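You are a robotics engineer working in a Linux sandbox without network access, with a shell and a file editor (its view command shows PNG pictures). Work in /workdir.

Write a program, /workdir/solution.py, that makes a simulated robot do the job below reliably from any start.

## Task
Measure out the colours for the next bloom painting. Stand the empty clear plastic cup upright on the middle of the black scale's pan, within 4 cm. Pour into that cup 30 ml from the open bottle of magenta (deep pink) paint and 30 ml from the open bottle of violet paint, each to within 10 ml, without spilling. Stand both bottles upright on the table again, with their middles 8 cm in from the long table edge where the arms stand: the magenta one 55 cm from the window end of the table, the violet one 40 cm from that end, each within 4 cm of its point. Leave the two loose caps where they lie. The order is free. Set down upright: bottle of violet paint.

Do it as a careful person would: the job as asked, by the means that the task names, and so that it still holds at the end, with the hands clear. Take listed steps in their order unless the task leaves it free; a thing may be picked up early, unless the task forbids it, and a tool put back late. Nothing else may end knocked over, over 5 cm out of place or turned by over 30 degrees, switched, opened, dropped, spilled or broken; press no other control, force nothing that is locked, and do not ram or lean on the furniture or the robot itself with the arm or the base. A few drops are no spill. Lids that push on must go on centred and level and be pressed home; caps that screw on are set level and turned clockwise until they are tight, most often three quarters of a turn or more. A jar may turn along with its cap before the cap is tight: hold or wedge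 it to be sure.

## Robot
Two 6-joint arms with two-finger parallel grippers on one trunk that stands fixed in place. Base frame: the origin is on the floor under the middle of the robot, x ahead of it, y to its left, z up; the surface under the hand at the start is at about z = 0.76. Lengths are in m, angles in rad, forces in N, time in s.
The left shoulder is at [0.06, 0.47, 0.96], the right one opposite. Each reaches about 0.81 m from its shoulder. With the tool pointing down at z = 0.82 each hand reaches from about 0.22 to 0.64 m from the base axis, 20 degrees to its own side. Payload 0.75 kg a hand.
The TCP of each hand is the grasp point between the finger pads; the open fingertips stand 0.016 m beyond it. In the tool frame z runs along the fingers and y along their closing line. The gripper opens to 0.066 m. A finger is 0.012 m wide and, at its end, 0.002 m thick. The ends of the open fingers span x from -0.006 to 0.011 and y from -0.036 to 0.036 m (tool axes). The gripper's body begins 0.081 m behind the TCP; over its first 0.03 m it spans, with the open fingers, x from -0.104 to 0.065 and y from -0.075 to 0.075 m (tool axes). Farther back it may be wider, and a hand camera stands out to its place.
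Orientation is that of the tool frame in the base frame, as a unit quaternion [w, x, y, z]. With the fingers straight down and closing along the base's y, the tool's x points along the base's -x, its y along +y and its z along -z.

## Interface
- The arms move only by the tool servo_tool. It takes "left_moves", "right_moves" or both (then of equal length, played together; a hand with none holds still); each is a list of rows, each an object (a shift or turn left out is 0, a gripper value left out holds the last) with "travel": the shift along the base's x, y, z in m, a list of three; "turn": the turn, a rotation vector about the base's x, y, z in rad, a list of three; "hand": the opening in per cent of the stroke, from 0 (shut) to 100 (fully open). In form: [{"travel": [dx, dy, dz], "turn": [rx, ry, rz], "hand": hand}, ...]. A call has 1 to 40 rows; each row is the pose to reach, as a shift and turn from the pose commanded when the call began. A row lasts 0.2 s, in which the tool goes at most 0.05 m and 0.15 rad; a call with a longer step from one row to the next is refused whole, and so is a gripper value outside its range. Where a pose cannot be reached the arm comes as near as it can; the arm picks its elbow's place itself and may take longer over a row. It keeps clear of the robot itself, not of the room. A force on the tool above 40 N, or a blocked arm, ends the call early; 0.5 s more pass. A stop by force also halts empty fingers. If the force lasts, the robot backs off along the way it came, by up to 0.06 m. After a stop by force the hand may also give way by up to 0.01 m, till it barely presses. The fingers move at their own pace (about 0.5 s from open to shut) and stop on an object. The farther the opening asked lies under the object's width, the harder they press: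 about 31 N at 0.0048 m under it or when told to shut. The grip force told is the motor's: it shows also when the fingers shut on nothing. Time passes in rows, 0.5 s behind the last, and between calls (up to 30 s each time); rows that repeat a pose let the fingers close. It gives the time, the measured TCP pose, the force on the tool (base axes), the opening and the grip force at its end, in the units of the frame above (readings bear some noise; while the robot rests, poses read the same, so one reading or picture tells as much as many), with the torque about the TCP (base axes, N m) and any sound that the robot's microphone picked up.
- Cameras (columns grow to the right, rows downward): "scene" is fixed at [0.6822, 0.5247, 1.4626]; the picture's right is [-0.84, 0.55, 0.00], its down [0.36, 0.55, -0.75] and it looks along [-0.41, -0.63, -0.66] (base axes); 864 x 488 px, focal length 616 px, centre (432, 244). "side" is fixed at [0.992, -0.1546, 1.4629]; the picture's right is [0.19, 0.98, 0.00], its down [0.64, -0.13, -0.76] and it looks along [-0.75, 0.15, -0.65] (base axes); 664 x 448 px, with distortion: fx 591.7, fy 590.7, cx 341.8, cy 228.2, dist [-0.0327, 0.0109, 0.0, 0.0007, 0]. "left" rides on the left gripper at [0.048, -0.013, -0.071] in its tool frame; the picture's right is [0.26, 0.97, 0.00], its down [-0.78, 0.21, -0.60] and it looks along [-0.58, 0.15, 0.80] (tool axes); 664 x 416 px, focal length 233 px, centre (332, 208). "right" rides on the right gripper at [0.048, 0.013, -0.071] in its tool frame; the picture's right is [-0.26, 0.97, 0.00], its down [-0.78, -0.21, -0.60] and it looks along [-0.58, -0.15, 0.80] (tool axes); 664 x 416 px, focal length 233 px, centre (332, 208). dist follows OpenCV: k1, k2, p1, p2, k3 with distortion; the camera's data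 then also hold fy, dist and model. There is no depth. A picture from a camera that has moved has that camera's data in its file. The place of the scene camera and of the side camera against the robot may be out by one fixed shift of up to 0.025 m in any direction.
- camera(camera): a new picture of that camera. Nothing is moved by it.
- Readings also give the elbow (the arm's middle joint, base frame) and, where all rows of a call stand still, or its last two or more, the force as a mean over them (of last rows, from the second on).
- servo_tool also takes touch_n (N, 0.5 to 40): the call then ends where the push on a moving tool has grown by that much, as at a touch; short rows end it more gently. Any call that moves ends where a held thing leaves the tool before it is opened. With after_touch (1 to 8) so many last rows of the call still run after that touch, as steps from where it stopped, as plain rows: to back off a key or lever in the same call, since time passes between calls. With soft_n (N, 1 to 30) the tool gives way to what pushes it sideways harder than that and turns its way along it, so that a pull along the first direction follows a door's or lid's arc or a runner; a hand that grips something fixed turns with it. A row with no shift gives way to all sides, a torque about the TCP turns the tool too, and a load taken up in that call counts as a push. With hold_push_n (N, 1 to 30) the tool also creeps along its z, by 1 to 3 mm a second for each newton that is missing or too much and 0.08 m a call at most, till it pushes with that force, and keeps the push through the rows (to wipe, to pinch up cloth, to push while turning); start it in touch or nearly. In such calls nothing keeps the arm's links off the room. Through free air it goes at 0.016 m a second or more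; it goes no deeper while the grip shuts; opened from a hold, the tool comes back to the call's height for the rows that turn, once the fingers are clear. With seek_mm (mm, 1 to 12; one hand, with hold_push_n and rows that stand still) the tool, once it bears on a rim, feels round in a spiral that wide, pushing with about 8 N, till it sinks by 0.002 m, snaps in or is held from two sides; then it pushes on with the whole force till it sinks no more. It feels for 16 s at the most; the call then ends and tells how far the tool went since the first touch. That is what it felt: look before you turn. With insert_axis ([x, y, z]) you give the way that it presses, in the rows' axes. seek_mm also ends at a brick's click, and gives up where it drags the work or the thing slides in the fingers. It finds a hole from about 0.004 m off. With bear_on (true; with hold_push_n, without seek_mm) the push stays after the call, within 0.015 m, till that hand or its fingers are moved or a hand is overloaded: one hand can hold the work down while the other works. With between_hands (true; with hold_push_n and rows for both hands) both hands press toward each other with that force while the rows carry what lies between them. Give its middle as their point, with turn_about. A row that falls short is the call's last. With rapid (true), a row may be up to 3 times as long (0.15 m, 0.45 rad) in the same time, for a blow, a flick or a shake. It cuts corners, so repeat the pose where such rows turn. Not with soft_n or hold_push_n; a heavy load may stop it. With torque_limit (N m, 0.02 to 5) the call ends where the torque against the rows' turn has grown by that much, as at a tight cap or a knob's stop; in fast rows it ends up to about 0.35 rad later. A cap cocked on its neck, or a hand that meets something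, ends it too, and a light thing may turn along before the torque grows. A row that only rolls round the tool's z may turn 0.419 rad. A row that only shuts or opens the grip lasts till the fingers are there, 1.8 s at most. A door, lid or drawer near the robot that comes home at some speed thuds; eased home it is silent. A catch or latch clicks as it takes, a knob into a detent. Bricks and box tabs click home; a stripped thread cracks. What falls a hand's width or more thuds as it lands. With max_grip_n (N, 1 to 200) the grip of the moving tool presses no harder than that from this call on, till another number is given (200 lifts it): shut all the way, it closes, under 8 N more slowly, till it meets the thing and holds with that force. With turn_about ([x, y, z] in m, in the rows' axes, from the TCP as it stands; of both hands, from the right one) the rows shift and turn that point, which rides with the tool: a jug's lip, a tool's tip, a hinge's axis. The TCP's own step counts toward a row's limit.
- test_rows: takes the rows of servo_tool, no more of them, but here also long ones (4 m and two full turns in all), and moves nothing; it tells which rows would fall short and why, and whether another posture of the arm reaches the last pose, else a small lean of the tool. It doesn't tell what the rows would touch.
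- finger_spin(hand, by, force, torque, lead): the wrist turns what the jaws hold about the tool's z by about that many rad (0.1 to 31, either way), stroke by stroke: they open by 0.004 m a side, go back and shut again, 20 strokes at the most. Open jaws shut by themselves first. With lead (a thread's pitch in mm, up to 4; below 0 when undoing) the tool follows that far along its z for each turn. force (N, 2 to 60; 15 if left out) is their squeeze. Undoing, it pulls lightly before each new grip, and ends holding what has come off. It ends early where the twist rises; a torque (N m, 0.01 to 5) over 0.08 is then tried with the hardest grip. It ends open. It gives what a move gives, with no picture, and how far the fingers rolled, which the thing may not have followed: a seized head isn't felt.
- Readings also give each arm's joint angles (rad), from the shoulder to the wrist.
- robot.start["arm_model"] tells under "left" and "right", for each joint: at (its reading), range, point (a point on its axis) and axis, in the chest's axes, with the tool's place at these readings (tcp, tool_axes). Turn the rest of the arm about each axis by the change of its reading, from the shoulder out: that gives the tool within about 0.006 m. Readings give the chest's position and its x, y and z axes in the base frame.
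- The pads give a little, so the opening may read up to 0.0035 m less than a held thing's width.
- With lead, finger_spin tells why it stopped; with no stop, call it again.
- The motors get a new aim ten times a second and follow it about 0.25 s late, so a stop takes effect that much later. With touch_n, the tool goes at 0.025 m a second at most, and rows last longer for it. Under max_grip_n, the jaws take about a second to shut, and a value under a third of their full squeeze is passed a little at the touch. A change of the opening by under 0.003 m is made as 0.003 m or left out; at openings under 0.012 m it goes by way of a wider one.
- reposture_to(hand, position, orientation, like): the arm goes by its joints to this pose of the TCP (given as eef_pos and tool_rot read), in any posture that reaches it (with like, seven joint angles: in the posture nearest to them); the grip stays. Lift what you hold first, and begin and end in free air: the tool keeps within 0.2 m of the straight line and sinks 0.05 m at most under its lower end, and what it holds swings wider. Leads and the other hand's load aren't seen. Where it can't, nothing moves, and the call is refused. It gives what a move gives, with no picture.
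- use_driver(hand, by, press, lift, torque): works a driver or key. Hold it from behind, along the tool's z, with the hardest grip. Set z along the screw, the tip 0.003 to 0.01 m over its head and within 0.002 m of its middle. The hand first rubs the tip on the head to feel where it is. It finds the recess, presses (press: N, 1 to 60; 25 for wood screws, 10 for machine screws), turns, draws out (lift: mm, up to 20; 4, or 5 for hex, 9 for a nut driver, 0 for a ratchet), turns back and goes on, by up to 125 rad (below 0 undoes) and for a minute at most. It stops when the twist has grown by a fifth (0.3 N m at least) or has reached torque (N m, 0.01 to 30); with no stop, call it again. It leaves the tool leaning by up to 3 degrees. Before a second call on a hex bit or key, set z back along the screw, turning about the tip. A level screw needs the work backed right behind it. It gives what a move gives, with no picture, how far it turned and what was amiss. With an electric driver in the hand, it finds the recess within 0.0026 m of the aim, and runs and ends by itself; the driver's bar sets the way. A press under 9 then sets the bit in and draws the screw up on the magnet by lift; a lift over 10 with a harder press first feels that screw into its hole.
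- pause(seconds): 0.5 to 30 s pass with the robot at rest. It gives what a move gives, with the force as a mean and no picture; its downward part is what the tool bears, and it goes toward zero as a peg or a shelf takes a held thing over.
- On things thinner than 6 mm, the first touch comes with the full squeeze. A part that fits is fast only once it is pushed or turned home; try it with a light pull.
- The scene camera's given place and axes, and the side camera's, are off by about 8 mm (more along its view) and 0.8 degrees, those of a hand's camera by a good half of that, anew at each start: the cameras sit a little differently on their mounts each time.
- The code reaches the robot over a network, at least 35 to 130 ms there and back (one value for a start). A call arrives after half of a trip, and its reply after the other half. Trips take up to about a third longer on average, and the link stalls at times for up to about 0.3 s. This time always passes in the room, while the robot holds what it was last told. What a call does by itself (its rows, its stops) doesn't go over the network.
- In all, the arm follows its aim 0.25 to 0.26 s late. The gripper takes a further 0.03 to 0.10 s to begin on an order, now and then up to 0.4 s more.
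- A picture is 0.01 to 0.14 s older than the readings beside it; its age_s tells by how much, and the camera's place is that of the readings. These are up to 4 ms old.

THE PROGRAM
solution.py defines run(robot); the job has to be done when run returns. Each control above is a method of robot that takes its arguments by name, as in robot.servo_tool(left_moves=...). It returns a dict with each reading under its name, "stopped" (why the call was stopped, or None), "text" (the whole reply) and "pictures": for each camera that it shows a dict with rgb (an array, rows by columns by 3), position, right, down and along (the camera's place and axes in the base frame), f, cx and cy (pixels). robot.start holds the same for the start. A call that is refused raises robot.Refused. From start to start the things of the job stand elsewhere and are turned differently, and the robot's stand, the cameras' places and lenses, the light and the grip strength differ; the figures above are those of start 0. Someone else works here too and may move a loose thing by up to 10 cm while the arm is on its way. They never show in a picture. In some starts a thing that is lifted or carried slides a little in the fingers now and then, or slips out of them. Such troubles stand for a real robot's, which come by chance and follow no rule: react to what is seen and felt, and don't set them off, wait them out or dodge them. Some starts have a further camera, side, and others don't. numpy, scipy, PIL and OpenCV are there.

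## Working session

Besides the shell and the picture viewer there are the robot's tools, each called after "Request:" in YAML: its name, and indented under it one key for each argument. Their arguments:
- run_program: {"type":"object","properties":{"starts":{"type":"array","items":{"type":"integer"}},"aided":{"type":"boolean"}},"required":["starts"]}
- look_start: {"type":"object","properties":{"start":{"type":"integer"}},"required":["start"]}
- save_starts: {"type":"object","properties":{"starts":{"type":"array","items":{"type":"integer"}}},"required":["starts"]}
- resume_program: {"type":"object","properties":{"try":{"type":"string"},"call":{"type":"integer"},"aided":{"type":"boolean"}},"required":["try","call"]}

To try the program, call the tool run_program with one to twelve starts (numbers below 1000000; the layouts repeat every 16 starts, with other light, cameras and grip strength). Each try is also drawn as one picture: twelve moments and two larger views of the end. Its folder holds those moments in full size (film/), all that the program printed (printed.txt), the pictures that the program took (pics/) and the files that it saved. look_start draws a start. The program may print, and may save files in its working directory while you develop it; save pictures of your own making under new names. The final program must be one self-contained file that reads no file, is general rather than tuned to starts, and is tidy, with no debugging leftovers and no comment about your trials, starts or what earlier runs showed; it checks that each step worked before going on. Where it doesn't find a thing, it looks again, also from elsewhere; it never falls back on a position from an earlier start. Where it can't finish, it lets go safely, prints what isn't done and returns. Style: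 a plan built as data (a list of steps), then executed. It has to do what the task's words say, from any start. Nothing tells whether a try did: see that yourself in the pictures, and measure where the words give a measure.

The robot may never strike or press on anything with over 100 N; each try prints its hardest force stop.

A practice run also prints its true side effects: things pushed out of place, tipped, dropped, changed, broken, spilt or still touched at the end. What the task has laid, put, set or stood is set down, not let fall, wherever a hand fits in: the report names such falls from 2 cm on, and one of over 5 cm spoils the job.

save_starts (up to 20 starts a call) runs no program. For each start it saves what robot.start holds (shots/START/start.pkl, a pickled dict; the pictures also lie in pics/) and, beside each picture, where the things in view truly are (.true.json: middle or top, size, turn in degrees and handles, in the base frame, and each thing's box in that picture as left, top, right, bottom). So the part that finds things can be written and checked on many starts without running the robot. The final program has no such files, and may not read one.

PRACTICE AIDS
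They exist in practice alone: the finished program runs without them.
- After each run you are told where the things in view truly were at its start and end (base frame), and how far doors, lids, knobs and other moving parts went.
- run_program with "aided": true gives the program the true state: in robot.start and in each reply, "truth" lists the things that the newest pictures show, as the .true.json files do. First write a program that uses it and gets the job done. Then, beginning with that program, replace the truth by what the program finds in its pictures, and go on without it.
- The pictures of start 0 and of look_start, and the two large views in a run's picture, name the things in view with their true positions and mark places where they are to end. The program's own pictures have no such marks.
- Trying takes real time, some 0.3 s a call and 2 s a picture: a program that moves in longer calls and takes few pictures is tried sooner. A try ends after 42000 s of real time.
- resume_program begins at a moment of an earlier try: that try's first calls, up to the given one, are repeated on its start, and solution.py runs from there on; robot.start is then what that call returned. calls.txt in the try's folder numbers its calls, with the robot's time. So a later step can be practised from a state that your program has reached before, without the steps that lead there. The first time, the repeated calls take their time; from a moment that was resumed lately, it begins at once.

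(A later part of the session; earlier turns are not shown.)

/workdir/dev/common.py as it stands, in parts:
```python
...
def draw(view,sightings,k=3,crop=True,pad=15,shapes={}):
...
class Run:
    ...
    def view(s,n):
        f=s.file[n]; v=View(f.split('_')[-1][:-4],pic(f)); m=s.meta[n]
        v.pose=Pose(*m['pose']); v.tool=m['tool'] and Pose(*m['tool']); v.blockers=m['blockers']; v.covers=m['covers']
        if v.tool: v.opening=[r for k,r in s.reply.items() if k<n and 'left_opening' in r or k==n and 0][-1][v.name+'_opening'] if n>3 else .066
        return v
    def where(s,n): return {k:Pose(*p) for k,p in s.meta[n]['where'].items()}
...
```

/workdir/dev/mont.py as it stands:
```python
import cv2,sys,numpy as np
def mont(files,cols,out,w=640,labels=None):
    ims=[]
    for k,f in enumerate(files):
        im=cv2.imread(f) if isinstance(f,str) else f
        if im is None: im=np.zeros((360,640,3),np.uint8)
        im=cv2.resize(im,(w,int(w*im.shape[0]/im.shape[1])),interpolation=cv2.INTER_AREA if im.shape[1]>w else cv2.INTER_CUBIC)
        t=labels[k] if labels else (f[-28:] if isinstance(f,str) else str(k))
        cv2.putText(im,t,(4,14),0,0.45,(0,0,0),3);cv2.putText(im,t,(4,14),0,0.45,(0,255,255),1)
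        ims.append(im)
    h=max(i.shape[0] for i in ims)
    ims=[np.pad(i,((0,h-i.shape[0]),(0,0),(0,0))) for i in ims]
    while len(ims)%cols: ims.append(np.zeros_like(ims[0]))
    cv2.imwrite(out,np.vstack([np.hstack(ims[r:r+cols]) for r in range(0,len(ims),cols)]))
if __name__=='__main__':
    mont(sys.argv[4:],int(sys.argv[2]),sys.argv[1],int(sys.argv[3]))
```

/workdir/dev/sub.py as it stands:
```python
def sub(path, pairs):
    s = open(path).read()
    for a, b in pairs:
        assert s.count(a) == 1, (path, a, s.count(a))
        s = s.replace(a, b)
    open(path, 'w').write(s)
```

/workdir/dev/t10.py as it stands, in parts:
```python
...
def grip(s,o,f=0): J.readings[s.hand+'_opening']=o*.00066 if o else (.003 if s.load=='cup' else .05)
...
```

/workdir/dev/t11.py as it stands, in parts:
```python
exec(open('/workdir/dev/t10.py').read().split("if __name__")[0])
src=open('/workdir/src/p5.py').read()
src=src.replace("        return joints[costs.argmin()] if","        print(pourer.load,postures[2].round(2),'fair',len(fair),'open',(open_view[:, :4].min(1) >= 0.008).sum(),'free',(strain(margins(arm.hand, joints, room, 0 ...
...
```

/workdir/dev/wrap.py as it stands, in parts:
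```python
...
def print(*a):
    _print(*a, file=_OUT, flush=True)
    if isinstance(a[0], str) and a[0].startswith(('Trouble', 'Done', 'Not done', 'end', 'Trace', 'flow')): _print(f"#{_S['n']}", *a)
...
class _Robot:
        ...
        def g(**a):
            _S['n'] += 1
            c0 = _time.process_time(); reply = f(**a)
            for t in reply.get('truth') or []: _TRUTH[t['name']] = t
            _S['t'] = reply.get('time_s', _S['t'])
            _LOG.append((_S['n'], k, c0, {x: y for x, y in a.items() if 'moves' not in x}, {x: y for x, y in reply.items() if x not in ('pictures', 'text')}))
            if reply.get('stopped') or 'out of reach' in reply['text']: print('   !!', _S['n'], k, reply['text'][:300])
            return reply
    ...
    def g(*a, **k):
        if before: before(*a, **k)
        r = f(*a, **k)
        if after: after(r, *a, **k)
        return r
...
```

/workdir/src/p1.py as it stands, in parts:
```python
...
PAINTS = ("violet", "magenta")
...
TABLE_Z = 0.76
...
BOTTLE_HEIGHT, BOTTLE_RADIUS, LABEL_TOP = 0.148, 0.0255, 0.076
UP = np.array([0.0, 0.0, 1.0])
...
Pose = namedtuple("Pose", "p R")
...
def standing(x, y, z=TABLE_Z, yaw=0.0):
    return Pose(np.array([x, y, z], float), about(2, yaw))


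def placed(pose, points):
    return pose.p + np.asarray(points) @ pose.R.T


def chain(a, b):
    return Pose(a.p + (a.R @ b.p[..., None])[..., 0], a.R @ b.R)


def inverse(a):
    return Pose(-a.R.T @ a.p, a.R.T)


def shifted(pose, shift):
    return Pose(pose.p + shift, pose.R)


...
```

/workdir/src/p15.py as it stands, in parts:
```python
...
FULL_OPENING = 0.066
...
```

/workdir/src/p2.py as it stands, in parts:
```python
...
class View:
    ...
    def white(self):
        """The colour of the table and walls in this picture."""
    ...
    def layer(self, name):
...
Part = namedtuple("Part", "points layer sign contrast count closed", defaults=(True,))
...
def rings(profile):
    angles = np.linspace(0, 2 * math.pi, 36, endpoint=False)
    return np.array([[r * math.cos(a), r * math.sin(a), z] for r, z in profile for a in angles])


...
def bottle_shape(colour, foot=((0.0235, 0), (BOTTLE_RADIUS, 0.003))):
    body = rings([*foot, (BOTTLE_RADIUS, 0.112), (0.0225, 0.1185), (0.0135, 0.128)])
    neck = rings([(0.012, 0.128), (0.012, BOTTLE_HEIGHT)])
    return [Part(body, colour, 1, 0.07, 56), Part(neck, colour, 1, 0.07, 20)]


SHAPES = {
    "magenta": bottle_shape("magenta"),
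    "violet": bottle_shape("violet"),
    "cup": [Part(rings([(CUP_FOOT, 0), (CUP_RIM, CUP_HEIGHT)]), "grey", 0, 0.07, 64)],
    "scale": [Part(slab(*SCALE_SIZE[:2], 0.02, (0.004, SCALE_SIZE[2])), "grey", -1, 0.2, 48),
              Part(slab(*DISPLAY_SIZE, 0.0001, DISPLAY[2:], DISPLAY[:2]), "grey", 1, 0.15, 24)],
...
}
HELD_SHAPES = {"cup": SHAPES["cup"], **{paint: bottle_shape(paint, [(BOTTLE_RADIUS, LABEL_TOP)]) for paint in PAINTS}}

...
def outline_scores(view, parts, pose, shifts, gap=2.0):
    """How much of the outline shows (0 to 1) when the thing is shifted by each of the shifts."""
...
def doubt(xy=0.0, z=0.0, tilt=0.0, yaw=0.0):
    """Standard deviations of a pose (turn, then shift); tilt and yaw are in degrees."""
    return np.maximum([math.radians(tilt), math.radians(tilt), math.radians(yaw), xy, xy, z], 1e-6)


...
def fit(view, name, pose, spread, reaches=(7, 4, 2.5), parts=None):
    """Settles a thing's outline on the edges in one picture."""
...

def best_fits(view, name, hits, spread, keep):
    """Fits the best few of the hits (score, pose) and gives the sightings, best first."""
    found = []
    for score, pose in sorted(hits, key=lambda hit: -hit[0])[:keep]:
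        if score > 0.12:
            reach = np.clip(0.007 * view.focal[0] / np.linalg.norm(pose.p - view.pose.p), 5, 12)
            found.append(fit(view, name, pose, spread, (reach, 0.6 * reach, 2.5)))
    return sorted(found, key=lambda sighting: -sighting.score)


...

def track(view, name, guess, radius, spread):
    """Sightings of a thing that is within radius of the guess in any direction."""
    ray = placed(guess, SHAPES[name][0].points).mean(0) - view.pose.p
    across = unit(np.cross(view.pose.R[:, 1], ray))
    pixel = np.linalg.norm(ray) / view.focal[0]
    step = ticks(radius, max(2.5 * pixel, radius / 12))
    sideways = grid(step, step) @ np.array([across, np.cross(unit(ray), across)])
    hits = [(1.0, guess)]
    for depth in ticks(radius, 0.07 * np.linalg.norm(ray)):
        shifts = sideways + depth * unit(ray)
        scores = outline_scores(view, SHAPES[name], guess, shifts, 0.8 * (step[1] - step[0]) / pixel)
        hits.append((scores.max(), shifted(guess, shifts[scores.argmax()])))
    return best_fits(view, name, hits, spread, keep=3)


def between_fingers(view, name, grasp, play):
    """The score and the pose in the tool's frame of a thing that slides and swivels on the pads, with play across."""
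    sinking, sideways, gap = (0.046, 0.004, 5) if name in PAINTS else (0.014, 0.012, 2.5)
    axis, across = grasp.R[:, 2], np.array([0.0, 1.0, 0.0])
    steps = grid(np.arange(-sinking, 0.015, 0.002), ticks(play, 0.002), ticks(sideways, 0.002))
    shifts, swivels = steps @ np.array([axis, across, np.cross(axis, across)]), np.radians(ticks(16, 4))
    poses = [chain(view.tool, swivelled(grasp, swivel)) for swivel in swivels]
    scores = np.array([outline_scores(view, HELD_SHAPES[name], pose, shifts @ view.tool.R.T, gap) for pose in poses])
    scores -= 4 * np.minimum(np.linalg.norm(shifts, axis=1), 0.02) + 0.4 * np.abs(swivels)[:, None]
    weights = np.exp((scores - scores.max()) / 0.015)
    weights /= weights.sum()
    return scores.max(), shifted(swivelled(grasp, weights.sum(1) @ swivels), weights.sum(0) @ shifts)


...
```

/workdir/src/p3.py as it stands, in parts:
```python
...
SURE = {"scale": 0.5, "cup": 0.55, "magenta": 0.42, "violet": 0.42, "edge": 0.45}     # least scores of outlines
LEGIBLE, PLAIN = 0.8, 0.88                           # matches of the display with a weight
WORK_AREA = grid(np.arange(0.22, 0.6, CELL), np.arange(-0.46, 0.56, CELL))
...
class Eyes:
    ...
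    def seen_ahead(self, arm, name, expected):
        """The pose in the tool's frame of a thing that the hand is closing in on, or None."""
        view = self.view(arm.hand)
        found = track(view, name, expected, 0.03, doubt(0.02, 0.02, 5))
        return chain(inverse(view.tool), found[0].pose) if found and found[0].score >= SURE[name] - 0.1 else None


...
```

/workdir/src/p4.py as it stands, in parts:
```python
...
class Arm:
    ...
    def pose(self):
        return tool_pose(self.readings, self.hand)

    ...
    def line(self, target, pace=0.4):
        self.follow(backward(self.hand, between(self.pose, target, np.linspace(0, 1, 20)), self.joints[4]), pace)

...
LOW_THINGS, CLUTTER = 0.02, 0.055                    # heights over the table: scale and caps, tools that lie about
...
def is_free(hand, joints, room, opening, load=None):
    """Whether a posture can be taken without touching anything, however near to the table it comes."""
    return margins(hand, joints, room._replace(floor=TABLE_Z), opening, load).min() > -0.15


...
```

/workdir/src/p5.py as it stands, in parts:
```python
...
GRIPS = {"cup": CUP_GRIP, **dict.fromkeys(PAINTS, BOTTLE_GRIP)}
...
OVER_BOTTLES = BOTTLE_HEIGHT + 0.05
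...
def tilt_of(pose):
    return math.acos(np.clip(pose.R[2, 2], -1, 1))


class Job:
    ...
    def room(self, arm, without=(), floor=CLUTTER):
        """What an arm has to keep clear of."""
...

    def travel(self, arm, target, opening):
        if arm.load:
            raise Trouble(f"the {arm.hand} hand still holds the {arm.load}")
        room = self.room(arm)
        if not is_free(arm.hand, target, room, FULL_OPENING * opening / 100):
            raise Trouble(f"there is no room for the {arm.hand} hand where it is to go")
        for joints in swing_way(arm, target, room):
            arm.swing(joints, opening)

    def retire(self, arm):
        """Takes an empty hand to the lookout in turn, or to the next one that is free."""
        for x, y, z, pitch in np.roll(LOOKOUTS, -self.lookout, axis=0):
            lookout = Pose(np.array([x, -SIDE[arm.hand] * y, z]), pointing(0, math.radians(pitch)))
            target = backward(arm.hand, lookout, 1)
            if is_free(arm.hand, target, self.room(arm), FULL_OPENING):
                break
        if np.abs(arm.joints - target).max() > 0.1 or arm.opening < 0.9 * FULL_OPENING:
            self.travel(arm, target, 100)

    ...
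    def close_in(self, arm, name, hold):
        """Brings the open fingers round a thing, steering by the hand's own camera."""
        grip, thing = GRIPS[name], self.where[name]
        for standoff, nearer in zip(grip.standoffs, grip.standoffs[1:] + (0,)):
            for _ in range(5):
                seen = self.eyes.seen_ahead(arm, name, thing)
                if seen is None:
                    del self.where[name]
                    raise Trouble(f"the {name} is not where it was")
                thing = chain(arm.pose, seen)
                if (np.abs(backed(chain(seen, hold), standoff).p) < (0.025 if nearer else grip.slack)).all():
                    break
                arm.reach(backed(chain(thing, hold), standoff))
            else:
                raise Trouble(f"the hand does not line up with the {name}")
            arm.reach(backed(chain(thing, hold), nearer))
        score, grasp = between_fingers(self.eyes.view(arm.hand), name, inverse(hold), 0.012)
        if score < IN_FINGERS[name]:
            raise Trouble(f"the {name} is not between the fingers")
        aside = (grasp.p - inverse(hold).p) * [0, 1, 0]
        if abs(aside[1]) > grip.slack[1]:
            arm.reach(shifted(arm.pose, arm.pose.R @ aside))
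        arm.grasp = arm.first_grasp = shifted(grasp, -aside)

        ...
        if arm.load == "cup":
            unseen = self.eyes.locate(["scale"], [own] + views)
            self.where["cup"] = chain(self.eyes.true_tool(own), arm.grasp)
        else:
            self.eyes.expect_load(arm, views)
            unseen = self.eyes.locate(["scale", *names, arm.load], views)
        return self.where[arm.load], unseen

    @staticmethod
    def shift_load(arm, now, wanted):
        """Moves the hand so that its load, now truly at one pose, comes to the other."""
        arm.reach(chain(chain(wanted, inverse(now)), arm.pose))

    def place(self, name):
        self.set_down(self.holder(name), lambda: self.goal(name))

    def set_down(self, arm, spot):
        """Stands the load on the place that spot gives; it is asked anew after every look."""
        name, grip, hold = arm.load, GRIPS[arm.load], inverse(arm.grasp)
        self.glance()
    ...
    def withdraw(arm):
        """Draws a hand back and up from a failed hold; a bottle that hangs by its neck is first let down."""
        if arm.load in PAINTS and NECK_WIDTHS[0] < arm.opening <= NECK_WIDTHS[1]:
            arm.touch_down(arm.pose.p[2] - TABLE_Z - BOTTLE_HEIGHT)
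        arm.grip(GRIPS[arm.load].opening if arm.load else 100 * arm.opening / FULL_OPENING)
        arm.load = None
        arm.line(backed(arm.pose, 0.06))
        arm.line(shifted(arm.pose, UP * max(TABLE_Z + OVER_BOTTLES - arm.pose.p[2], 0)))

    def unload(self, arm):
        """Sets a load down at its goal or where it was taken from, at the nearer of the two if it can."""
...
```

View /workdir/dev/m1.png

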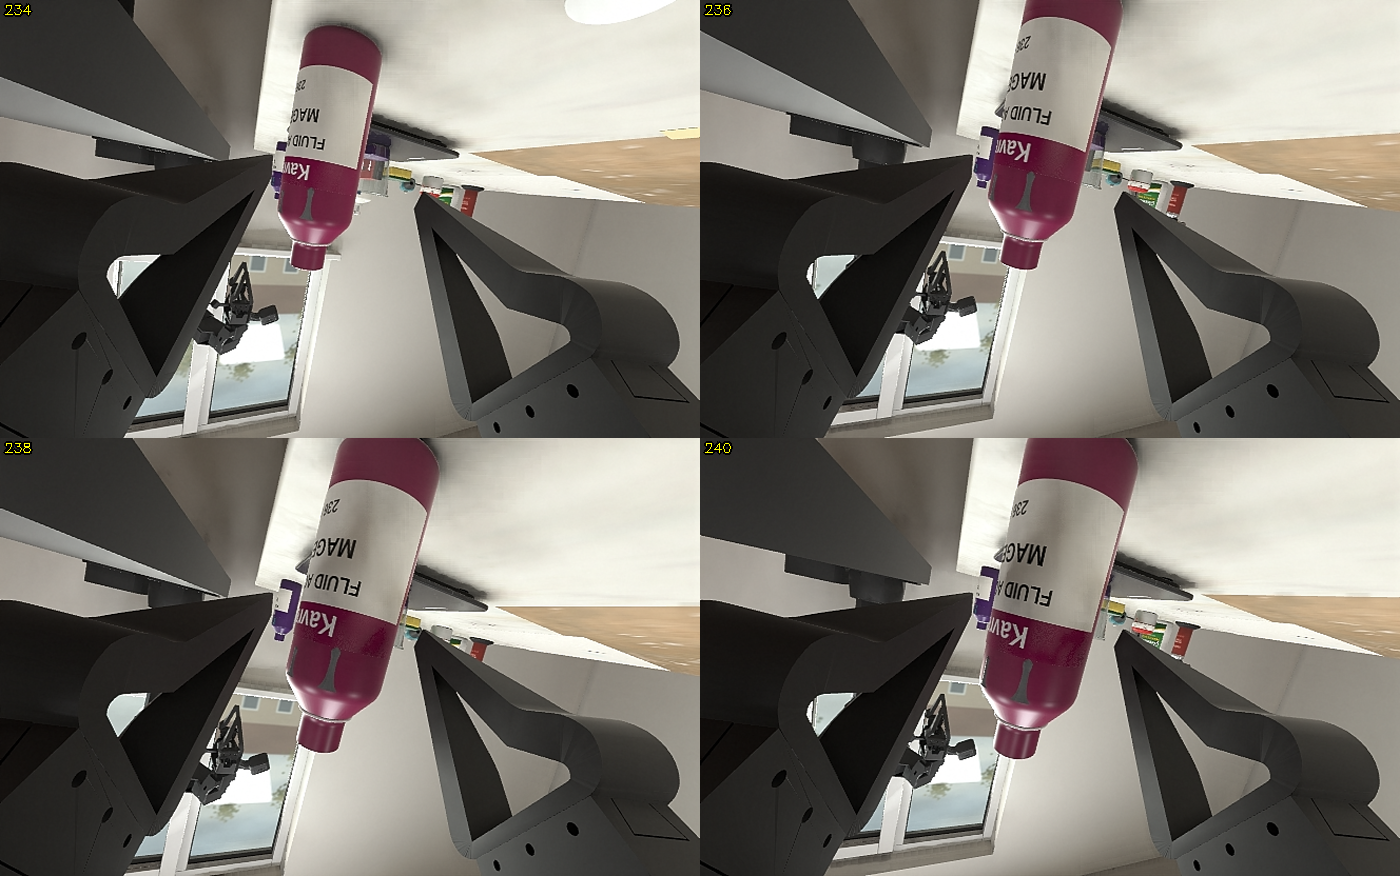

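```bash
cd /workdir; export OMP_NUM_THREADS=1 OPENBLAS_NUM_THREADS=1; cat dev/common.py; sed -n 238,250p runs/023_start118/calls.txt | cut -c1-200; ls dev
```

```text
import pickle,json,glob,sys,time,os
sys.path.insert(0,'/workdir/dev')
for f in sorted(glob.glob('/workdir/src/p*.py')): exec(compile(open(f).read(),f,'exec'))
from mont import mont
np.set_printoptions(suppress=True,linewidth=200,precision=3)
def start(i): return pickle.load(open(f'/workdir/shots/{i}/start.pkl','rb'))
def truth(i):
    i%=16; th={}
    for k in range(i,40,16):
      for f in glob.glob(f'/workdir/shots/{k}/pics/*.true.json'):
        for t in json.load(open(f))['things']: th[t['name']]=t
    o={n:standing(*th[m]['centre'][:2]) for n,m in [('cup','mixing cup'),('scale','paint scale'),('violet','bottle of violet paint'),('magenta','bottle of magenta paint')]}
    o['table']=standing(th['front of the table']['top'][0]-0.13,-0.64); return o
def pic(path):
    d=json.load(open(path.replace('.png','.json'))); d['rgb']=cv2.imread(path)[:,:,::-1].copy(); return d
def draw(view,sightings,k=3,crop=True,pad=15,shapes={}):
    im=cv2.resize(view.rgb[:,:,::-1],None,fx=k,fy=k,interpolation=cv2.INTER_CUBIC); allp=[]
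    for s in sightings:
        for o in outlines(view,shapes.get(s.name) or SHAPES[s.name],s.pose):
            for u in view.project(placed(s.pose,o.points)):
                if abs(u).max()<3000: cv2.circle(im,tuple(((u+.5)*k).astype(int)),1,(0,255,0),-1); allp.append(u)
        for u in s.pixels: cv2.circle(im,tuple(((u+.5)*k).astype(int)),1,(0,0,255),-1)
    if crop and allp:
        a=np.clip(np.min(allp,0)-pad,0,view.size-20);b=np.clip(np.max(allp,0)+pad,20,view.size); c=(a+b)/2; h=(b-a).max()/2
        im=cv2.getRectSubPix(im,(int(2*h*k),int(2*h*k)),tuple(c*k))
    return im
class Run:
    def __init__(s,k):
        s.dir=glob.glob('/workdir/runs/%03d_start%s'%(int(k.split(':')[0]),k.split(':')[1]))[0]; s.log=pickle.load(open(s.dir+'/log.pkl','rb'))
        cams=[l[0] for l in s.log if l[1]=='camera']; fs=sorted(glob.glob(s.dir+'/pics/*.png'),key=lambda f:int(os.path.basename(f).split('_')[0]))
        s.file=dict(zip(cams,fs[len(fs)-len(cams):])); s.meta={l[0]:l[3] for l in s.log if l[1]=='view'}
        s.reply={l[0]:l[4] for l in s.log if l[1] not in('view','follow','ocr')}
    def view(s,n):
        f=s.file[n]; v=View(f.split('_')[-1][:-4],pic(f)); m=s.meta[n]
        v.pose=Pose(*m['pose']); v.tool=m['tool'] and Pose(*m['tool']); v.blockers=m['blockers']; v.covers=m['covers']
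        if v.tool: v.opening=[r for k,r in s.reply.items() if k<n and 'left_opening' in r or k==n and 0][-1][v.name+'_opening'] if n>3 else .066
        return v
    def where(s,n): return {k:Pose(*p) for k,p in s.meta[n]['where'].items()}
    def held(s,n,h): a,b=s.meta[n]['held'][h]; return a,b and Pose(*b)
238 166.5 s camera
239 168.2 s servo_tool
240 168.3 s camera
241 169.5 s pause
242 170.7 s pause
243 174.0 s servo_tool
244 176.0 s servo_tool
245 177.5 s reposture_to
246 180.1 s servo_tool
247 182.2 s servo_tool
248 182.3 s camera
249 182.4 s camera
250 182.5 s camera
an1.py
an3.py
an4.py
an5.py
an6.py
an7.py
arm0.py
common.py
e1.py
e2.py
e3.py
ev.py
kin.py
lib0.py
lint.py
m1.png
m2.png
m3.png
mont.py
resume.py
show.py
sub.py
summ.py
t1.py
t10.py
t11.py
t12.py
t13.py
t14.py
t15.py
t16.py
t17.py
t18.py
t19.py
t2.py
t20.py
t21.py
t22.py
t23.py
t24.py
t25.py
t3.py
t4.py
t5.py
t6.py
t7.py
t8.py
t9.py
wrap.py
```

```bash
cd /workdir; export OMP_NUM_THREADS=1 OPENBLAS_NUM_THREADS=1; cat > dev/t26.py <<'E'
exec(open('/workdir/dev/common.py').read())
r=Run('23:118'); ims=[]
exp=standing(0.29,0.263,0.848-0.074)
for n in (234,236,238,240,262,264):
    v=r.view(n)
    e=exp if n<250 else standing(0.325,0.253,0.849-0.074)
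    f=track(v,'magenta',e,0.03,doubt(0.02,0.02,5))
    print(n,[round(s.score,2) for s in f],v.white())
    ims.append(draw(v,f[:1],2,False))
    ims.append(cv2.cvtColor(np.clip(v.layer('magenta')*255/0.2,0,255).astype(np.uint8),cv2.COLOR_GRAY2BGR))
mont(ims[4:],2,'/workdir/dev/m1.png',664)
v=r.view(240); rr,g,b=cv2.split(v.rgb.astype(np.float32)/v.white())
for (x,y) in((330,200),(340,220),(300,230),(370,20),(320,290),(360,200)):
    p=[c[y-2:y+3,x-2:x+3].mean() for c in (rr,g,b)]; print((x,y),np.round(p,3),np.degrees(np.arctan2(p[2]-p[1],p[0]-p[1])))
E
python3 dev/t26.py
```

```text
234 [0.55, 0.55, 0.47] [235. 234. 222.]
236 [0.46, 0.44, 0.39] [234. 232. 221.]
238 [0.36, 0.35, 0.33] [235. 234. 222.]
240 [0.36, 0.3, 0.29] [232. 231. 218.]
262 [0.48, 0.48, 0.37] [233. 231. 219.]
264 [0.38, 0.35, 0.35] [235. 234. 222.]
(330, 200) [0.374 0.124 0.222] 21.279564
(340, 220) [0.368 0.15  0.234] 21.228765
(300, 230) [0.392 0.153 0.251] 22.391628
(370, 20) [0.368 0.168 0.239] 19.494722
(320, 290) [0.724 0.637 0.668] 19.360256
(360, 200) [0.33  0.107 0.194] 21.437788
```

View /workdir/dev/m1.png

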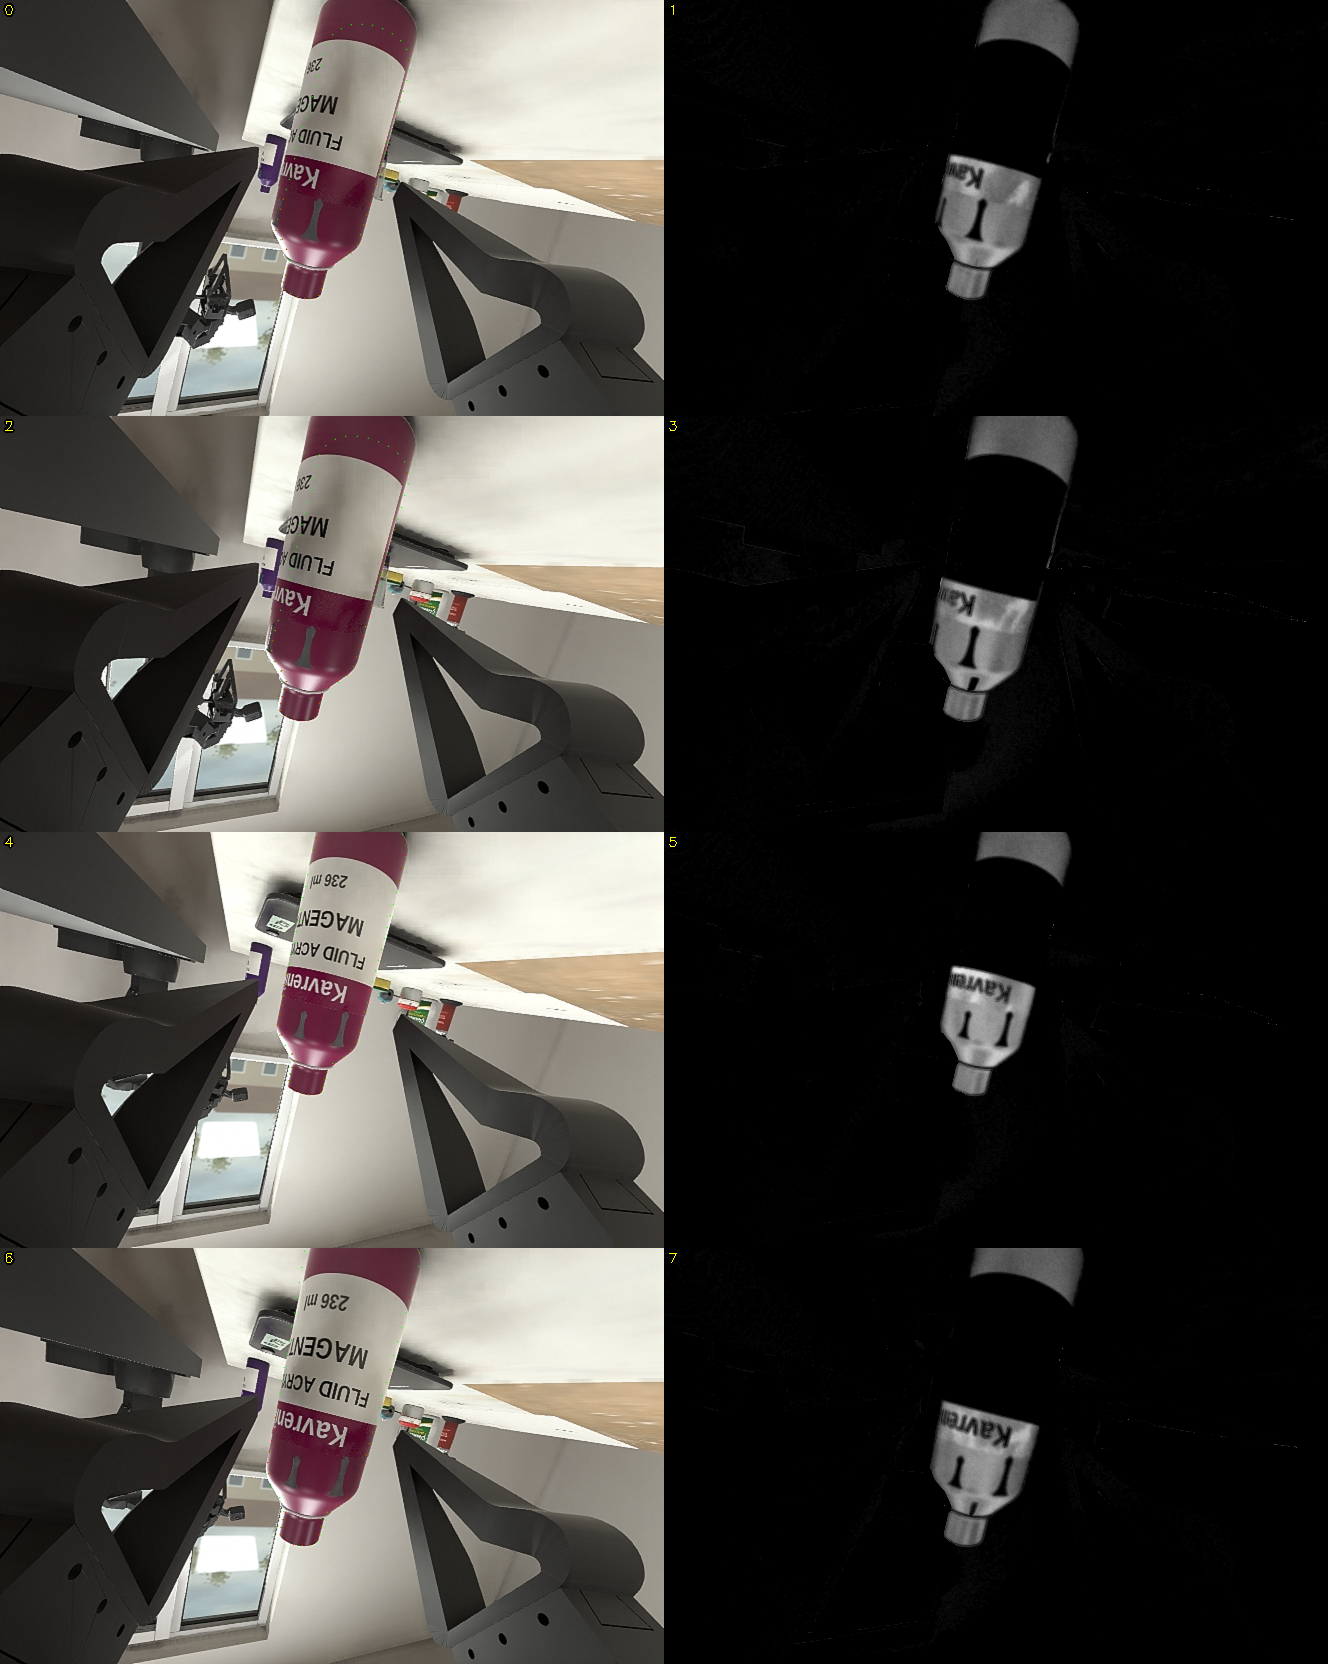

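```bash
cd /workdir; export OMP_NUM_THREADS=1 OPENBLAS_NUM_THREADS=1
cat > dev/t27.py <<'E'
# collect bottle approach sequences -> dev/ahead.pkl
exec(open('/workdir/dev/common.py').read())
import re
seqs=[]
for d in sorted(glob.glob('/workdir/runs/*')):
    if not os.path.exists(d+'/log.pkl') or not os.path.exists(d+'/dev.txt'): continue
    m=re.match(r'(\d+)_start(\d+)$',os.path.basename(d))
    if not m or int(m[1])<12: continue
    k=f'{int(m[1])}:{m[2]}'
    try: r=Run(k)
    except Exception as e: print(k,e); continue
    cur=None
    for l in open(d+'/dev.txt'):
        a=re.match(r'\s+#(\d+) ahead (\w+) (\w+) (.*)',l)
        if a and a[3]!='cup':
            n=int(a[1])
            if n not in r.file or n not in r.meta: continue
            if cur is None: cur=dict(run=k,name=a[3],ns=[],start=r.where(n).get(a[3])); seqs.append(cur)
            cur['ns'].append(n)
        elif 'reach miss' not in l: cur=None
for s in seqs: s['start']=s['start'] and tuple(s['start'])
pickle.dump(seqs,open('/workdir/dev/ahead.pkl','wb')); print(len(seqs),sum(len(s['ns']) for s in seqs))
E
python3 dev/t27.py
```

```text
82 254
```

```bash
cd /workdir; export OMP_NUM_THREADS=1 OPENBLAS_NUM_THREADS=1
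cat > dev/t28.py <<'E'
# replay approach sequences with variants of the close-up fit
exec(open('/workdir/dev/common.py').read())
seqs=pickle.load(open('/workdir/dev/ahead.pkl','rb'))
SP=doubt(0.02,0.02,5)
def v0(view,name,exp):
    f=track(view,name,exp,0.03,SP); return f[0] if f else None
def v1(view,name,exp):
    f=track(view,name,exp,0.03,SP)
    f+=[fit(view,name,s.pose,SP,(12,7,2.5),parts) for s in f for parts in (SHAPES[name],HELD_SHAPES[name])]
    return max(f,key=lambda s:s.score) if f else None
def v2(view,name,exp):
    old=SHAPES[name]; f=track(view,name,exp,0.03,SP)
    SHAPES[name]=HELD_SHAPES[name]
    try: f+=track(view,name,exp,0.03,SP)
    finally: SHAPES[name]=old
    return max(f,key=lambda s:s.score) if f else None
out={}
for vn in sys.argv[1:]:
  V=globals()[vn]; res=[]
  for s in seqs:
    if s['start'] is None: continue
    r=Run(s['run']); exp=Pose(*s['start'])
    for n in s['ns']:
        v=r.view(n); g=V(v,s['name'],exp)
        if g is None: res.append((s['run'],n,0,np.zeros(3),0)); continue
        exp=g.pose; res.append((s['run'],n,g.score,chain(inverse(v.tool),Pose(placed(g.pose,[0,0,.07]),g.pose.R)).p*1e3,np.degrees(tilt_of(g.pose))))
  pickle.dump(res,open(f'/workdir/dev/ahead_{vn}.pkl','wb'))
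  sc=np.array([x[2] for x in res]); print(vn,np.percentile(sc,[0,2,5,10,25,50,75]).round(2))
E
(python3 dev/t28.py v0 v1 & python3 dev/t28.py v2; wait)
python3 - <<'E'
import pickle,numpy as np
np.set_printoptions(suppress=True,precision=0)
R=[pickle.load(open(f'/workdir/dev/ahead_v{k}.pkl','rb')) for k in range(3)]
for a,b,c in zip(*R):
    if min(a[2],b[2],c[2])<0.42 or max(np.abs(a[3]-b[3]).max(),np.abs(a[3]-c[3]).max())>3.5:
        print(a[0],a[1],*[f'| {x[2]:.2f} {x[3]} t{x[4]:.0f}' for x in (a,b,c)])
E
```

```text
v2 [0.52 0.6  0.62 0.66 0.7  0.78 0.83]
v0 [0.29 0.39 0.45 0.47 0.51 0.6  0.66]
v1 [0.52 0.6  0.62 0.65 0.7  0.77 0.82]
12:8 207 | 0.33 [-1.  0. 45.] t3 | 0.60 [-2.  0. 44.] t4 | 0.62 [-2.  0. 44.] t4
12:8 209 | 0.36 [ 8. -1. 44.] t4 | 0.59 [ 9. -1. 43.] t4 | 0.59 [ 9. -1. 43.] t4
15:21 254 | 0.67 [-0.  1. 45.] t0 | 0.72 [-4.  1. 47.] t0 | 0.73 [-4.  1. 47.] t1
15:37 240 | 0.62 [-1. -0. 45.] t0 | 0.63 [-6.  1. 48.] t1 | 0.70 [-7.  2. 50.] t2
15:51 81 | 0.67 [-1.  1. 44.] t3 | 0.69 [ 4.  2. 39.] t5 | 0.69 [ 4.  2. 39.] t5
20:116 257 | 0.45 [-6.  5. 47.] t2 | 0.67 [-2.  3. 45.] t3 | 0.67 [-2.  3. 45.] t2
21:102 225 | 0.46 [-28.  -7. 100.] t7 | 0.89 [-18. -10.  89.] t5 | 0.88 [-17. -10.  88.] t4
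21:102 227 | 0.49 [ 2.  3. 68.] t8 | 0.78 [12. -2. 54.] t6 | 0.84 [11. -1. 57.] t4
21:104 242 | 0.42 [-6. -1. 47.] t5 | 0.66 [ 1.  1. 44.] t4 | 0.66 [ 1.  1. 44.] t4
21:105 63 | 0.62 [-4. -1. 51.] t4 | 0.63 [-4. -1. 51.] t4 | 0.63 [ 2. -1. 44.] t2
21:111 271 | 0.39 [-8. -3. 53.] t7 | 0.75 [ 1. -2. 42.] t1 | 0.75 [ 2. -2. 42.] t1
21:112 245 | 0.56 [-4.  3. 72.] t3 | 0.79 [ 1.  1. 67.] t3 | 0.79 [ 1.  1. 67.] t3
23:118 238 | 0.37 [-2.  6. 49.] t5 | 0.68 [-2.  5. 47.] t5 | 0.68 [-2.  5. 47.] t5
23:118 240 | 0.29 [-3.  2. 42.] t5 | 0.65 [-6.  4. 46.] t7 | 0.66 [-8.  5. 48.] t8
23:118 264 | 0.37 [ 1.  2. 42.] t5 | 0.65 [ 0.  2. 42.] t4 | 0.66 [ 0.  2. 43.] t5
```

```bash
cd /workdir; export OMP_NUM_THREADS=1 OPENBLAS_NUM_THREADS=1
python3 - <<'E'
import sys; sys.path.insert(0,'/workdir/dev')
from sub import sub
sub('/workdir/dev/t28.py',[("out={}","""def near_shape(name,n): return HELD_SHAPES[name]+[Part(rings([(0.0235,0),(BOTTLE_RADIUS,0.003),(BOTTLE_RADIUS,0.02)]),name,1,0.07,n)]
def v3(view,name,exp):
    old=SHAPES[name]; SHAPES[name]=near_shape(name,32)
    try: f=track(view,name,exp,0.03,SP)
    finally: SHAPES[name]=old
    return f[0] if f else None
def v4(view,name,exp):
    old=SHAPES[name]; SHAPES[name]=HELD_SHAPES[name]
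    try: f=track(view,name,exp,0.03,SP)
    finally: SHAPES[name]=old
    if not f: return None
    g=fit(view,name,f[0].pose,SP,(12,7,2.5))
    return g._replace(score=f[0].score)
out={}""")])
E
(python3 dev/t28.py v3 & python3 dev/t28.py v4; wait)
python3 - <<'E'
import pickle,numpy as np
np.set_printoptions(suppress=True,precision=0)
R=[pickle.load(open(f'/workdir/dev/ahead_v{k}.pkl','rb')) for k in (0,2,3,4)]
for X in zip(*R):
    P=np.array([x[3] for x in X])
    if min(x[2] for x in X)<0.42 or np.ptp(P,axis=0).max()>3.5:
        print(X[0][0],X[0][1],*[f'| {x[2]:.2f} {x[3]} t{x[4]:.0f}' for x in X])
E
```

```text
v4 [0.33 0.58 0.61 0.63 0.69 0.77 0.83]
v3 [0.28 0.49 0.51 0.53 0.59 0.64 0.67]
12:8 207 | 0.33 [-1.  0. 45.] t3 | 0.62 [-2.  0. 44.] t4 | 0.52 [-2.  0. 45.] t3 | 0.62 [-3. -0. 45.] t4
12:8 209 | 0.36 [ 8. -1. 44.] t4 | 0.59 [ 9. -1. 43.] t4 | 0.49 [ 8. -1. 43.] t3 | 0.59 [ 8. -1. 42.] t6
14:10 59 | 0.64 [ -2. -14.  98.] t3 | 0.64 [ -2. -14.  98.] t3 | 0.49 [  1. -13.  94.] t3 | 0.53 [ -3. -15.  98.] t2
14:10 61 | 0.69 [-2.  4. 70.] t3 | 0.69 [-2.  4. 70.] t3 | 0.54 [ 2.  4. 65.] t3 | 0.61 [ 1.  4. 68.] t2
15:15 60 | 0.52 [ -1.  40. 133.] t1 | 0.52 [ -1.  40. 133.] t1 | 0.28 [ 13.  40. 114.] t1 | 0.33 [ 12.  40. 116.] t1
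15:21 254 | 0.67 [-0.  1. 45.] t0 | 0.73 [-4.  1. 47.] t1 | 0.59 [-4.  2. 46.] t1 | 0.71 [-0.  1. 45.] t0
15:37 240 | 0.62 [-1. -0. 45.] t0 | 0.70 [-7.  2. 50.] t2 | 0.50 [-5.  0. 45.] t3 | 0.63 [-1. -0. 45.] t1
15:51 79 | 0.66 [-2. -1. 73.] t4 | 0.66 [-2. -1. 73.] t4 | 0.54 [ 2. -0. 67.] t4 | 0.62 [-3. -1. 74.] t3
15:51 81 | 0.67 [-1.  1. 44.] t3 | 0.69 [ 4.  2. 39.] t5 | 0.58 [ 4.  2. 39.] t5 | 0.69 [-2.  1. 44.] t3
19:100 244 | 0.47 [-4.  2. 43.] t3 | 0.59 [-2.  1. 44.] t1 | 0.48 [-0.  1. 43.] t1 | 0.59 [-4.  2. 44.] t3
20:116 257 | 0.45 [-6.  5. 47.] t2 | 0.67 [-2.  3. 45.] t2 | 0.52 [-2.  4. 44.] t2 | 0.67 [-4.  4. 45.] t3
21:102 225 | 0.46 [-28.  -7. 100.] t7 | 0.88 [-17. -10.  88.] t4 | 0.64 [-21. -10.  92.] t5 | 0.88 [-21.  -9.  92.] t4
21:102 227 | 0.49 [ 2.  3. 68.] t8 | 0.84 [11. -1. 57.] t4 | 0.71 [11. -1. 57.] t5 | 0.84 [10. -1. 56.] t4
21:104 242 | 0.42 [-6. -1. 47.] t5 | 0.66 [ 1.  1. 44.] t4 | 0.54 [ 1.  1. 44.] t4 | 0.66 [ 1.  1. 43.] t5
21:105 63 | 0.62 [-4. -1. 51.] t4 | 0.63 [ 2. -1. 44.] t2 | 0.53 [ 2. -1. 45.] t1 | 0.63 [ 1. -1. 45.] t1
21:106 63 | 0.66 [ 0. -1. 45.] t3 | 0.66 [ 0. -1. 45.] t3 | 0.53 [ 4. -0. 41.] t3 | 0.62 [ 2. -1. 42.] t3
21:111 60 | 0.67 [ -5.  37. 104.] t3 | 0.67 [ -5.  37. 104.] t3 | 0.29 [ 14.  37. 110.] t1 | 0.33 [ 13.  37. 112.] t1
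21:111 271 | 0.39 [-8. -3. 53.] t7 | 0.75 [ 2. -2. 42.] t1 | 0.61 [ 1. -2. 43.] t1 | 0.75 [-0. -2. 45.] t2
21:112 245 | 0.56 [-4.  3. 72.] t3 | 0.79 [ 1.  1. 67.] t3 | 0.64 [ 1.  1. 68.] t3 | 0.79 [-4.  3. 71.] t3
21:112 247 | 0.45 [ 3. -2. 39.] t3 | 0.65 [ 3. -2. 39.] t2 | 0.49 [ 1. -1. 43.] t1 | 0.65 [ 3. -2. 39.] t3
23:118 236 | 0.50 [ 7. -1. 67.] t4 | 0.83 [ 7. -1. 68.] t5 | 0.67 [ 7. -1. 69.] t5 | 0.83 [ 5. -0. 71.] t6
23:118 238 | 0.37 [-2.  6. 49.] t5 | 0.68 [-2.  5. 47.] t5 | 0.55 [-3.  6. 49.] t5 | 0.68 [-2.  6. 49.] t6
23:118 240 | 0.29 [-3.  2. 42.] t5 | 0.66 [-8.  5. 48.] t8 | 0.47 [-6.  3. 44.] t5 | 0.66 [-7.  3. 44.] t5
23:118 264 | 0.37 [ 1.  2. 42.] t5 | 0.66 [ 0.  2. 43.] t5 | 0.52 [ 0.  2. 44.] t6 | 0.65 [ 2.  2. 44.] t6
```

```bash
cd /workdir; export OMP_NUM_THREADS=1 OPENBLAS_NUM_THREADS=1
python3 - <<'E'
import sys; sys.path.insert(0,'/workdir/dev')
from sub import sub
sub('/workdir/src/p2.py',[
('''HELD_SHAPES = {"cup": SHAPES["cup"], **{paint: bottle_shape(paint, [(BOTTLE_RADIUS, LABEL_TOP)]) for paint in PAINTS}}''',
'''TOPS = {"cup": SHAPES["cup"], **{paint: bottle_shape(paint, [(BOTTLE_RADIUS, LABEL_TOP)]) for paint in PAINTS}}'''),
('''def best_fits(view, name, hits, spread, keep):''','''def best_fits(view, name, hits, spread, keep, parts=None):'''),
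('''found.append(fit(view, name, pose, spread, (reach, 0.6 * reach, 2.5)))''','''found.append(fit(view, name, pose, spread, (reach, 0.6 * reach, 2.5), parts))'''),
('''def track(view, name, guess, radius, spread):
    """Sightings of a thing that is within radius of the guess in any direction."""
    ray = placed(guess, SHAPES[name][0].points).mean(0) - view.pose.p
''','''def track(view, name, guess, radius, spread, parts=None):
    """Sightings of a thing that is within radius of the guess in any direction."""
    parts = parts or SHAPES[name]
    ray = placed(guess, parts[0].points).mean(0) - view.pose.p
'''),
('''scores = outline_scores(view, SHAPES[name], guess, shifts, 0.8''','''scores = outline_scores(view, parts, guess, shifts, 0.8'''),
('''    return best_fits(view, name, hits, spread, keep=3)''','''    return best_fits(view, name, hits, spread, keep=3, parts=parts)'''),
('''outline_scores(view, HELD_SHAPES[name], pose''','''outline_scores(view, TOPS[name], pose'''),
])
sub('/workdir/src/p3.py',[
('''        view = self.view(arm.hand)
        found = track(view, name, expected, 0.03, doubt(0.02, 0.02, 5))
        return chain(inverse(view.tool), found[0].pose) if found and found[0].score >= SURE[name] - 0.1 else None
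''','''        view, spread = self.view(arm.hand), doubt(0.02, 0.02, 5)
        found = track(view, name, expected, 0.03, spread)
        if name in PAINTS and all(s.score < UNLABELLED for s in found):
            found += track(view, name, expected, 0.03, spread, TOPS[name])
        found = [s for s in found if s.score >= SURE[name] - 0.1]
        return chain(inverse(view.tool), max(found, key=lambda s: s.score).pose) if found else None
'''),
('''LEGIBLE, PLAIN =''','''UNLABELLED = 0.58                                    # under this score, a bottle's label may hide much of its outline
LEGIBLE, PLAIN ='''),
])
sub('/workdir/src/p5.py',[
('''    def travel(self, arm, target, opening):''','''    def travel(self, arm, target, opening, floor=CLUTTER):'''),
('''        room = self.room(arm)
        if not is_free(arm.hand, target, room, FULL''','''        room = self.room(arm, floor=floor)
        if not is_free(arm.hand, target, room, FULL'''),
('''    def retire(self, arm):''','''    def retire(self, arm, floor=CLUTTER):'''),
('''            self.travel(arm, target, 100)''','''            self.travel(arm, target, 100, floor)'''),
('''                if seen is None:
                    del self.where[name]''','''                if seen is None:
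                    self.withdraw(arm)
                    del self.where[name]'''),
('''    @staticmethod
    def withdraw(arm):
        """Draws a hand back and up from a failed hold; a bottle that hangs by its neck is first let down."""
''','''    def withdraw(self, arm):
        """Draws a hand back, up and away from a failed hold; a bottle that hangs by its neck is first let down."""
'''),
('''        arm.grip(GRIPS[arm.load].opening if arm.load else 100 * arm.opening / FULL_OPENING)
''','''        arm.grip(GRIPS[arm.load].opening if arm.load else min(100 * arm.opening / FULL_OPENING, 100))
'''),
('''        arm.line(shifted(arm.pose, UP * max(TABLE_Z + OVER_BOTTLES - arm.pose.p[2], 0)))
''','''        arm.line(shifted(arm.pose, UP * max(TABLE_Z + OVER_BOTTLES - arm.pose.p[2], 0)))
        self.retire(arm, BOTTLE_HEIGHT)
'''),
])
E
grep -n HELD_SHAPES src/*.py; sed -i 's/HELD_SHAPES/TOPS/g' dev/*.py
grep -h "fingers magenta\|fingers violet" runs/02[0-3]*/dev.txt runs/01[2-9]*/dev.txt | awk '{for(i=1;i<=NF;i++) if($i=="open") print $3,$(i+1)}' | sort | uniq -c | awk '{printf "%s %s:%s; ",$2,$3,$1}'; python3 dev/show.py 23:118 266 269 276 363; cat dev/t10.py | head -60
```

```text
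magenta 0.0462:5; magenta 0.0464:4; magenta 0.0465:2; magenta 0.0466:6; magenta 0.0467:1; magenta 0.0468:6; magenta 0.0469:3; magenta 0.047:3; magenta 0.0472:2; magenta 0.0476:3; magenta 0.048:8; magenta 0.0482:7; magenta 0.0483:10; magenta 0.0484:8; magenta 0.0489:3; magenta 0.049:6; magenta 0.0491:2; magenta 0.0493:19; magenta 0.0494:29; magenta 0.0495:23; magenta 0.0496:29; magenta 0.0497:21; magenta 0.0498:45; magenta 0.0499:23; magenta 0.05:1; magenta 0.0501:1; magenta 0.0502:22; magenta 0.0504:7; magenta 0.0655:3; magenta 0.0656:1; magenta 0.0657:3; magenta 0.0658:7; magenta 0.0659:7; magenta 0.066:16; magenta 0.0661:5; violet 0.0464:2; violet 0.0466:2; violet 0.0467:7; violet 0.0469:7; violet 0.0471:2; violet 0.0473:2; violet 0.0474:2; violet 0.0475:6; violet 0.0477:2; violet 0.0478:13; violet 0.0479:3; violet 0.048:3; violet 0.0481:2; violet 0.0482:4; violet 0.0483:7; violet 0.0485:5; violet 0.0486:4; violet 0.0488:2; violet 0.0489:1; violet 0.049:29; violet 0.0491:2; violet 0.0493:21; violet 0.0494:6; violet 0.0495:11; violet 0.0496:49; violet 0.0497:46; violet 0.0498:31; violet 0.0499:17; violet 0.0655:1; violet 0.0659:8; violet 0.066:18; violet 0.0661:12; # offline planner test with a perfect kinematic robot
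exec(open('/workdir/dev/common.py').read())
def setq(j,h,q):
    t=forward(h,q); j.readings[h+'_joint angles']=np.insert(q,2,0); j.readings[h+'_eef_pos']=t.p; j.readings[h+'_tool_rot']=np.roll(Rotation.from_matrix(t.R).as_quat(),1)
def follow(self,path,pace=1,opening=None):
    if not np.isfinite(path).all() or np.abs(np.diff(path,axis=0)).max()>1: raise Trouble('follow')
    setq(J,self.hand,path[-1]); self.goal=path[-1]
    if opening is not None: J.readings[self.hand+'_opening']=opening*.00066
Arm.follow=follow; Arm.reposture=lambda s,q:setq(J,s.hand,q)
def grip(s,o,f=0): J.readings[s.hand+'_opening']=o*.00066 if o else (.003 if s.load=='cup' else .05)
Arm.grip=grip
Arm.touch_down=lambda s,h:s.line(shifted(s.pose,-UP*h))
between_fingers=lambda v,n,g,p:(1,g)
class FR:
    def __init__(s,i): s.start=start(i)
def trial(i,seed=None,verbose=True):
    global J
    J=Job(FR(i)); T=truth(i); J.where.update({k:v for k,v in T.items() if k!='table'}); J.eyes.corner=T['table']; log=[]
    log.append('')
    if seed is not None:
        r=np.random.default_rng(seed)
        for _ in range(999):
            n=r.choice(['cup','violet','magenta']); a=r.uniform(0,6.3); p=shifted(T[n],r.uniform(.04,.1)*np.array([np.cos(a),np.sin(a),0]))
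            if p.p[0]>T['table'].p[0]+.03 and J.eyes.inside_scale(p)<-.04 and all(np.linalg.norm(p.p-T[m].p)>.075 for m in('cup','violet','magenta') if m!=n): break
        J.where[n]=p; log.append(f'moved {n} {p.p[:2]}')
    if os.environ.get('ATGOAL'): J.where.update({n:J.goal(n) for n in PAINTS})
    for h in SIDE: J.eyes.mount[h]=chain(inverse(tool_pose(J.readings,h)),View(h,J.robot.start['pictures'][h]).pose)
    J.eyes.expect_load=lambda a,v:J.where.update({a.load:chain(a.pose,a.grasp)}); J.lookout=int(os.environ.get('LOOK',0)); J.eyes.view=lambda c:None; J.eyes.locate=lambda *a,**k:[]
    J.eyes.seen_ahead=lambda a,n,e:chain(inverse(a.pose),e)
    J.eyes.true_tool=lambda v:J.holder('cup').pose
    def dose(arm,sense,tilt): J.poured[arm.load]=30; w=J.other(arm); log.append(f'   pour q {arm.joints.round(2)} yaw {np.degrees(np.arctan2(*arm.pose.R[1::-1,2])):.0f} pitch {-np.degrees(np.arcsin(arm.pose.R[2,2])):.0f} left {np.degrees(tilt):.0f} sense {sense} watch {(w.pose.p-J.where["cup"].p).round(2)} {w.joints.round(1)}')
    J.dose=dose
    og=J.release
    def rel(arm): log.append(f'   set {arm.load} q {arm.joints.round(2)} yaw {np.degrees(np.arctan2(*arm.pose.R[1::-1,2])):.0f} min margin {margins(arm.hand,arm.joints,J.room(arm,floor=0),.066).min():.2f}'); og(arm)
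    J.release=rel
    t0=time.time()
    try:
        for a in J.arms.values(): J.retire(a)
        for a,n in make_plan(J):
            log.append(a+' '+n); getattr(J,a)(n)
            if a=='pick': arm=J.holder(n); log[-1]+=f' {arm.hand} q {arm.joints.round(2)} yaw {np.degrees(np.arctan2(*arm.pose.R[1::-1,2])):.0f} pitch {-np.degrees(np.arcsin(arm.pose.R[2,2])):.0f}'
        for a in J.arms.values(): J.retire(a)
        if verbose: print(i,round(time.time()-t0,1),'\n  '+'\n  '.join(l for l in log if not l.startswith(('place','pour'))))
    except Trouble as e: print(i,seed,'FAIL',e,log[1],log[-1])
if os.environ.get('HOLD'): BOTTLE_GRIP.holds[:]=[(Pose(np.array([0,0,float(os.environ.get('HZ',.07))]),pointing(0,math.radians(float(os.environ['HOLD'])))),0)]
if __name__=='__main__':
  if sys.argv[1]=='r':
    for s in range(int(sys.argv[2]),int(sys.argv[3])): trial(s%16,s,False)
  else:
    for i in map(int,sys.argv[2:]): trial(i,None,sys.argv[1]=='v')
```

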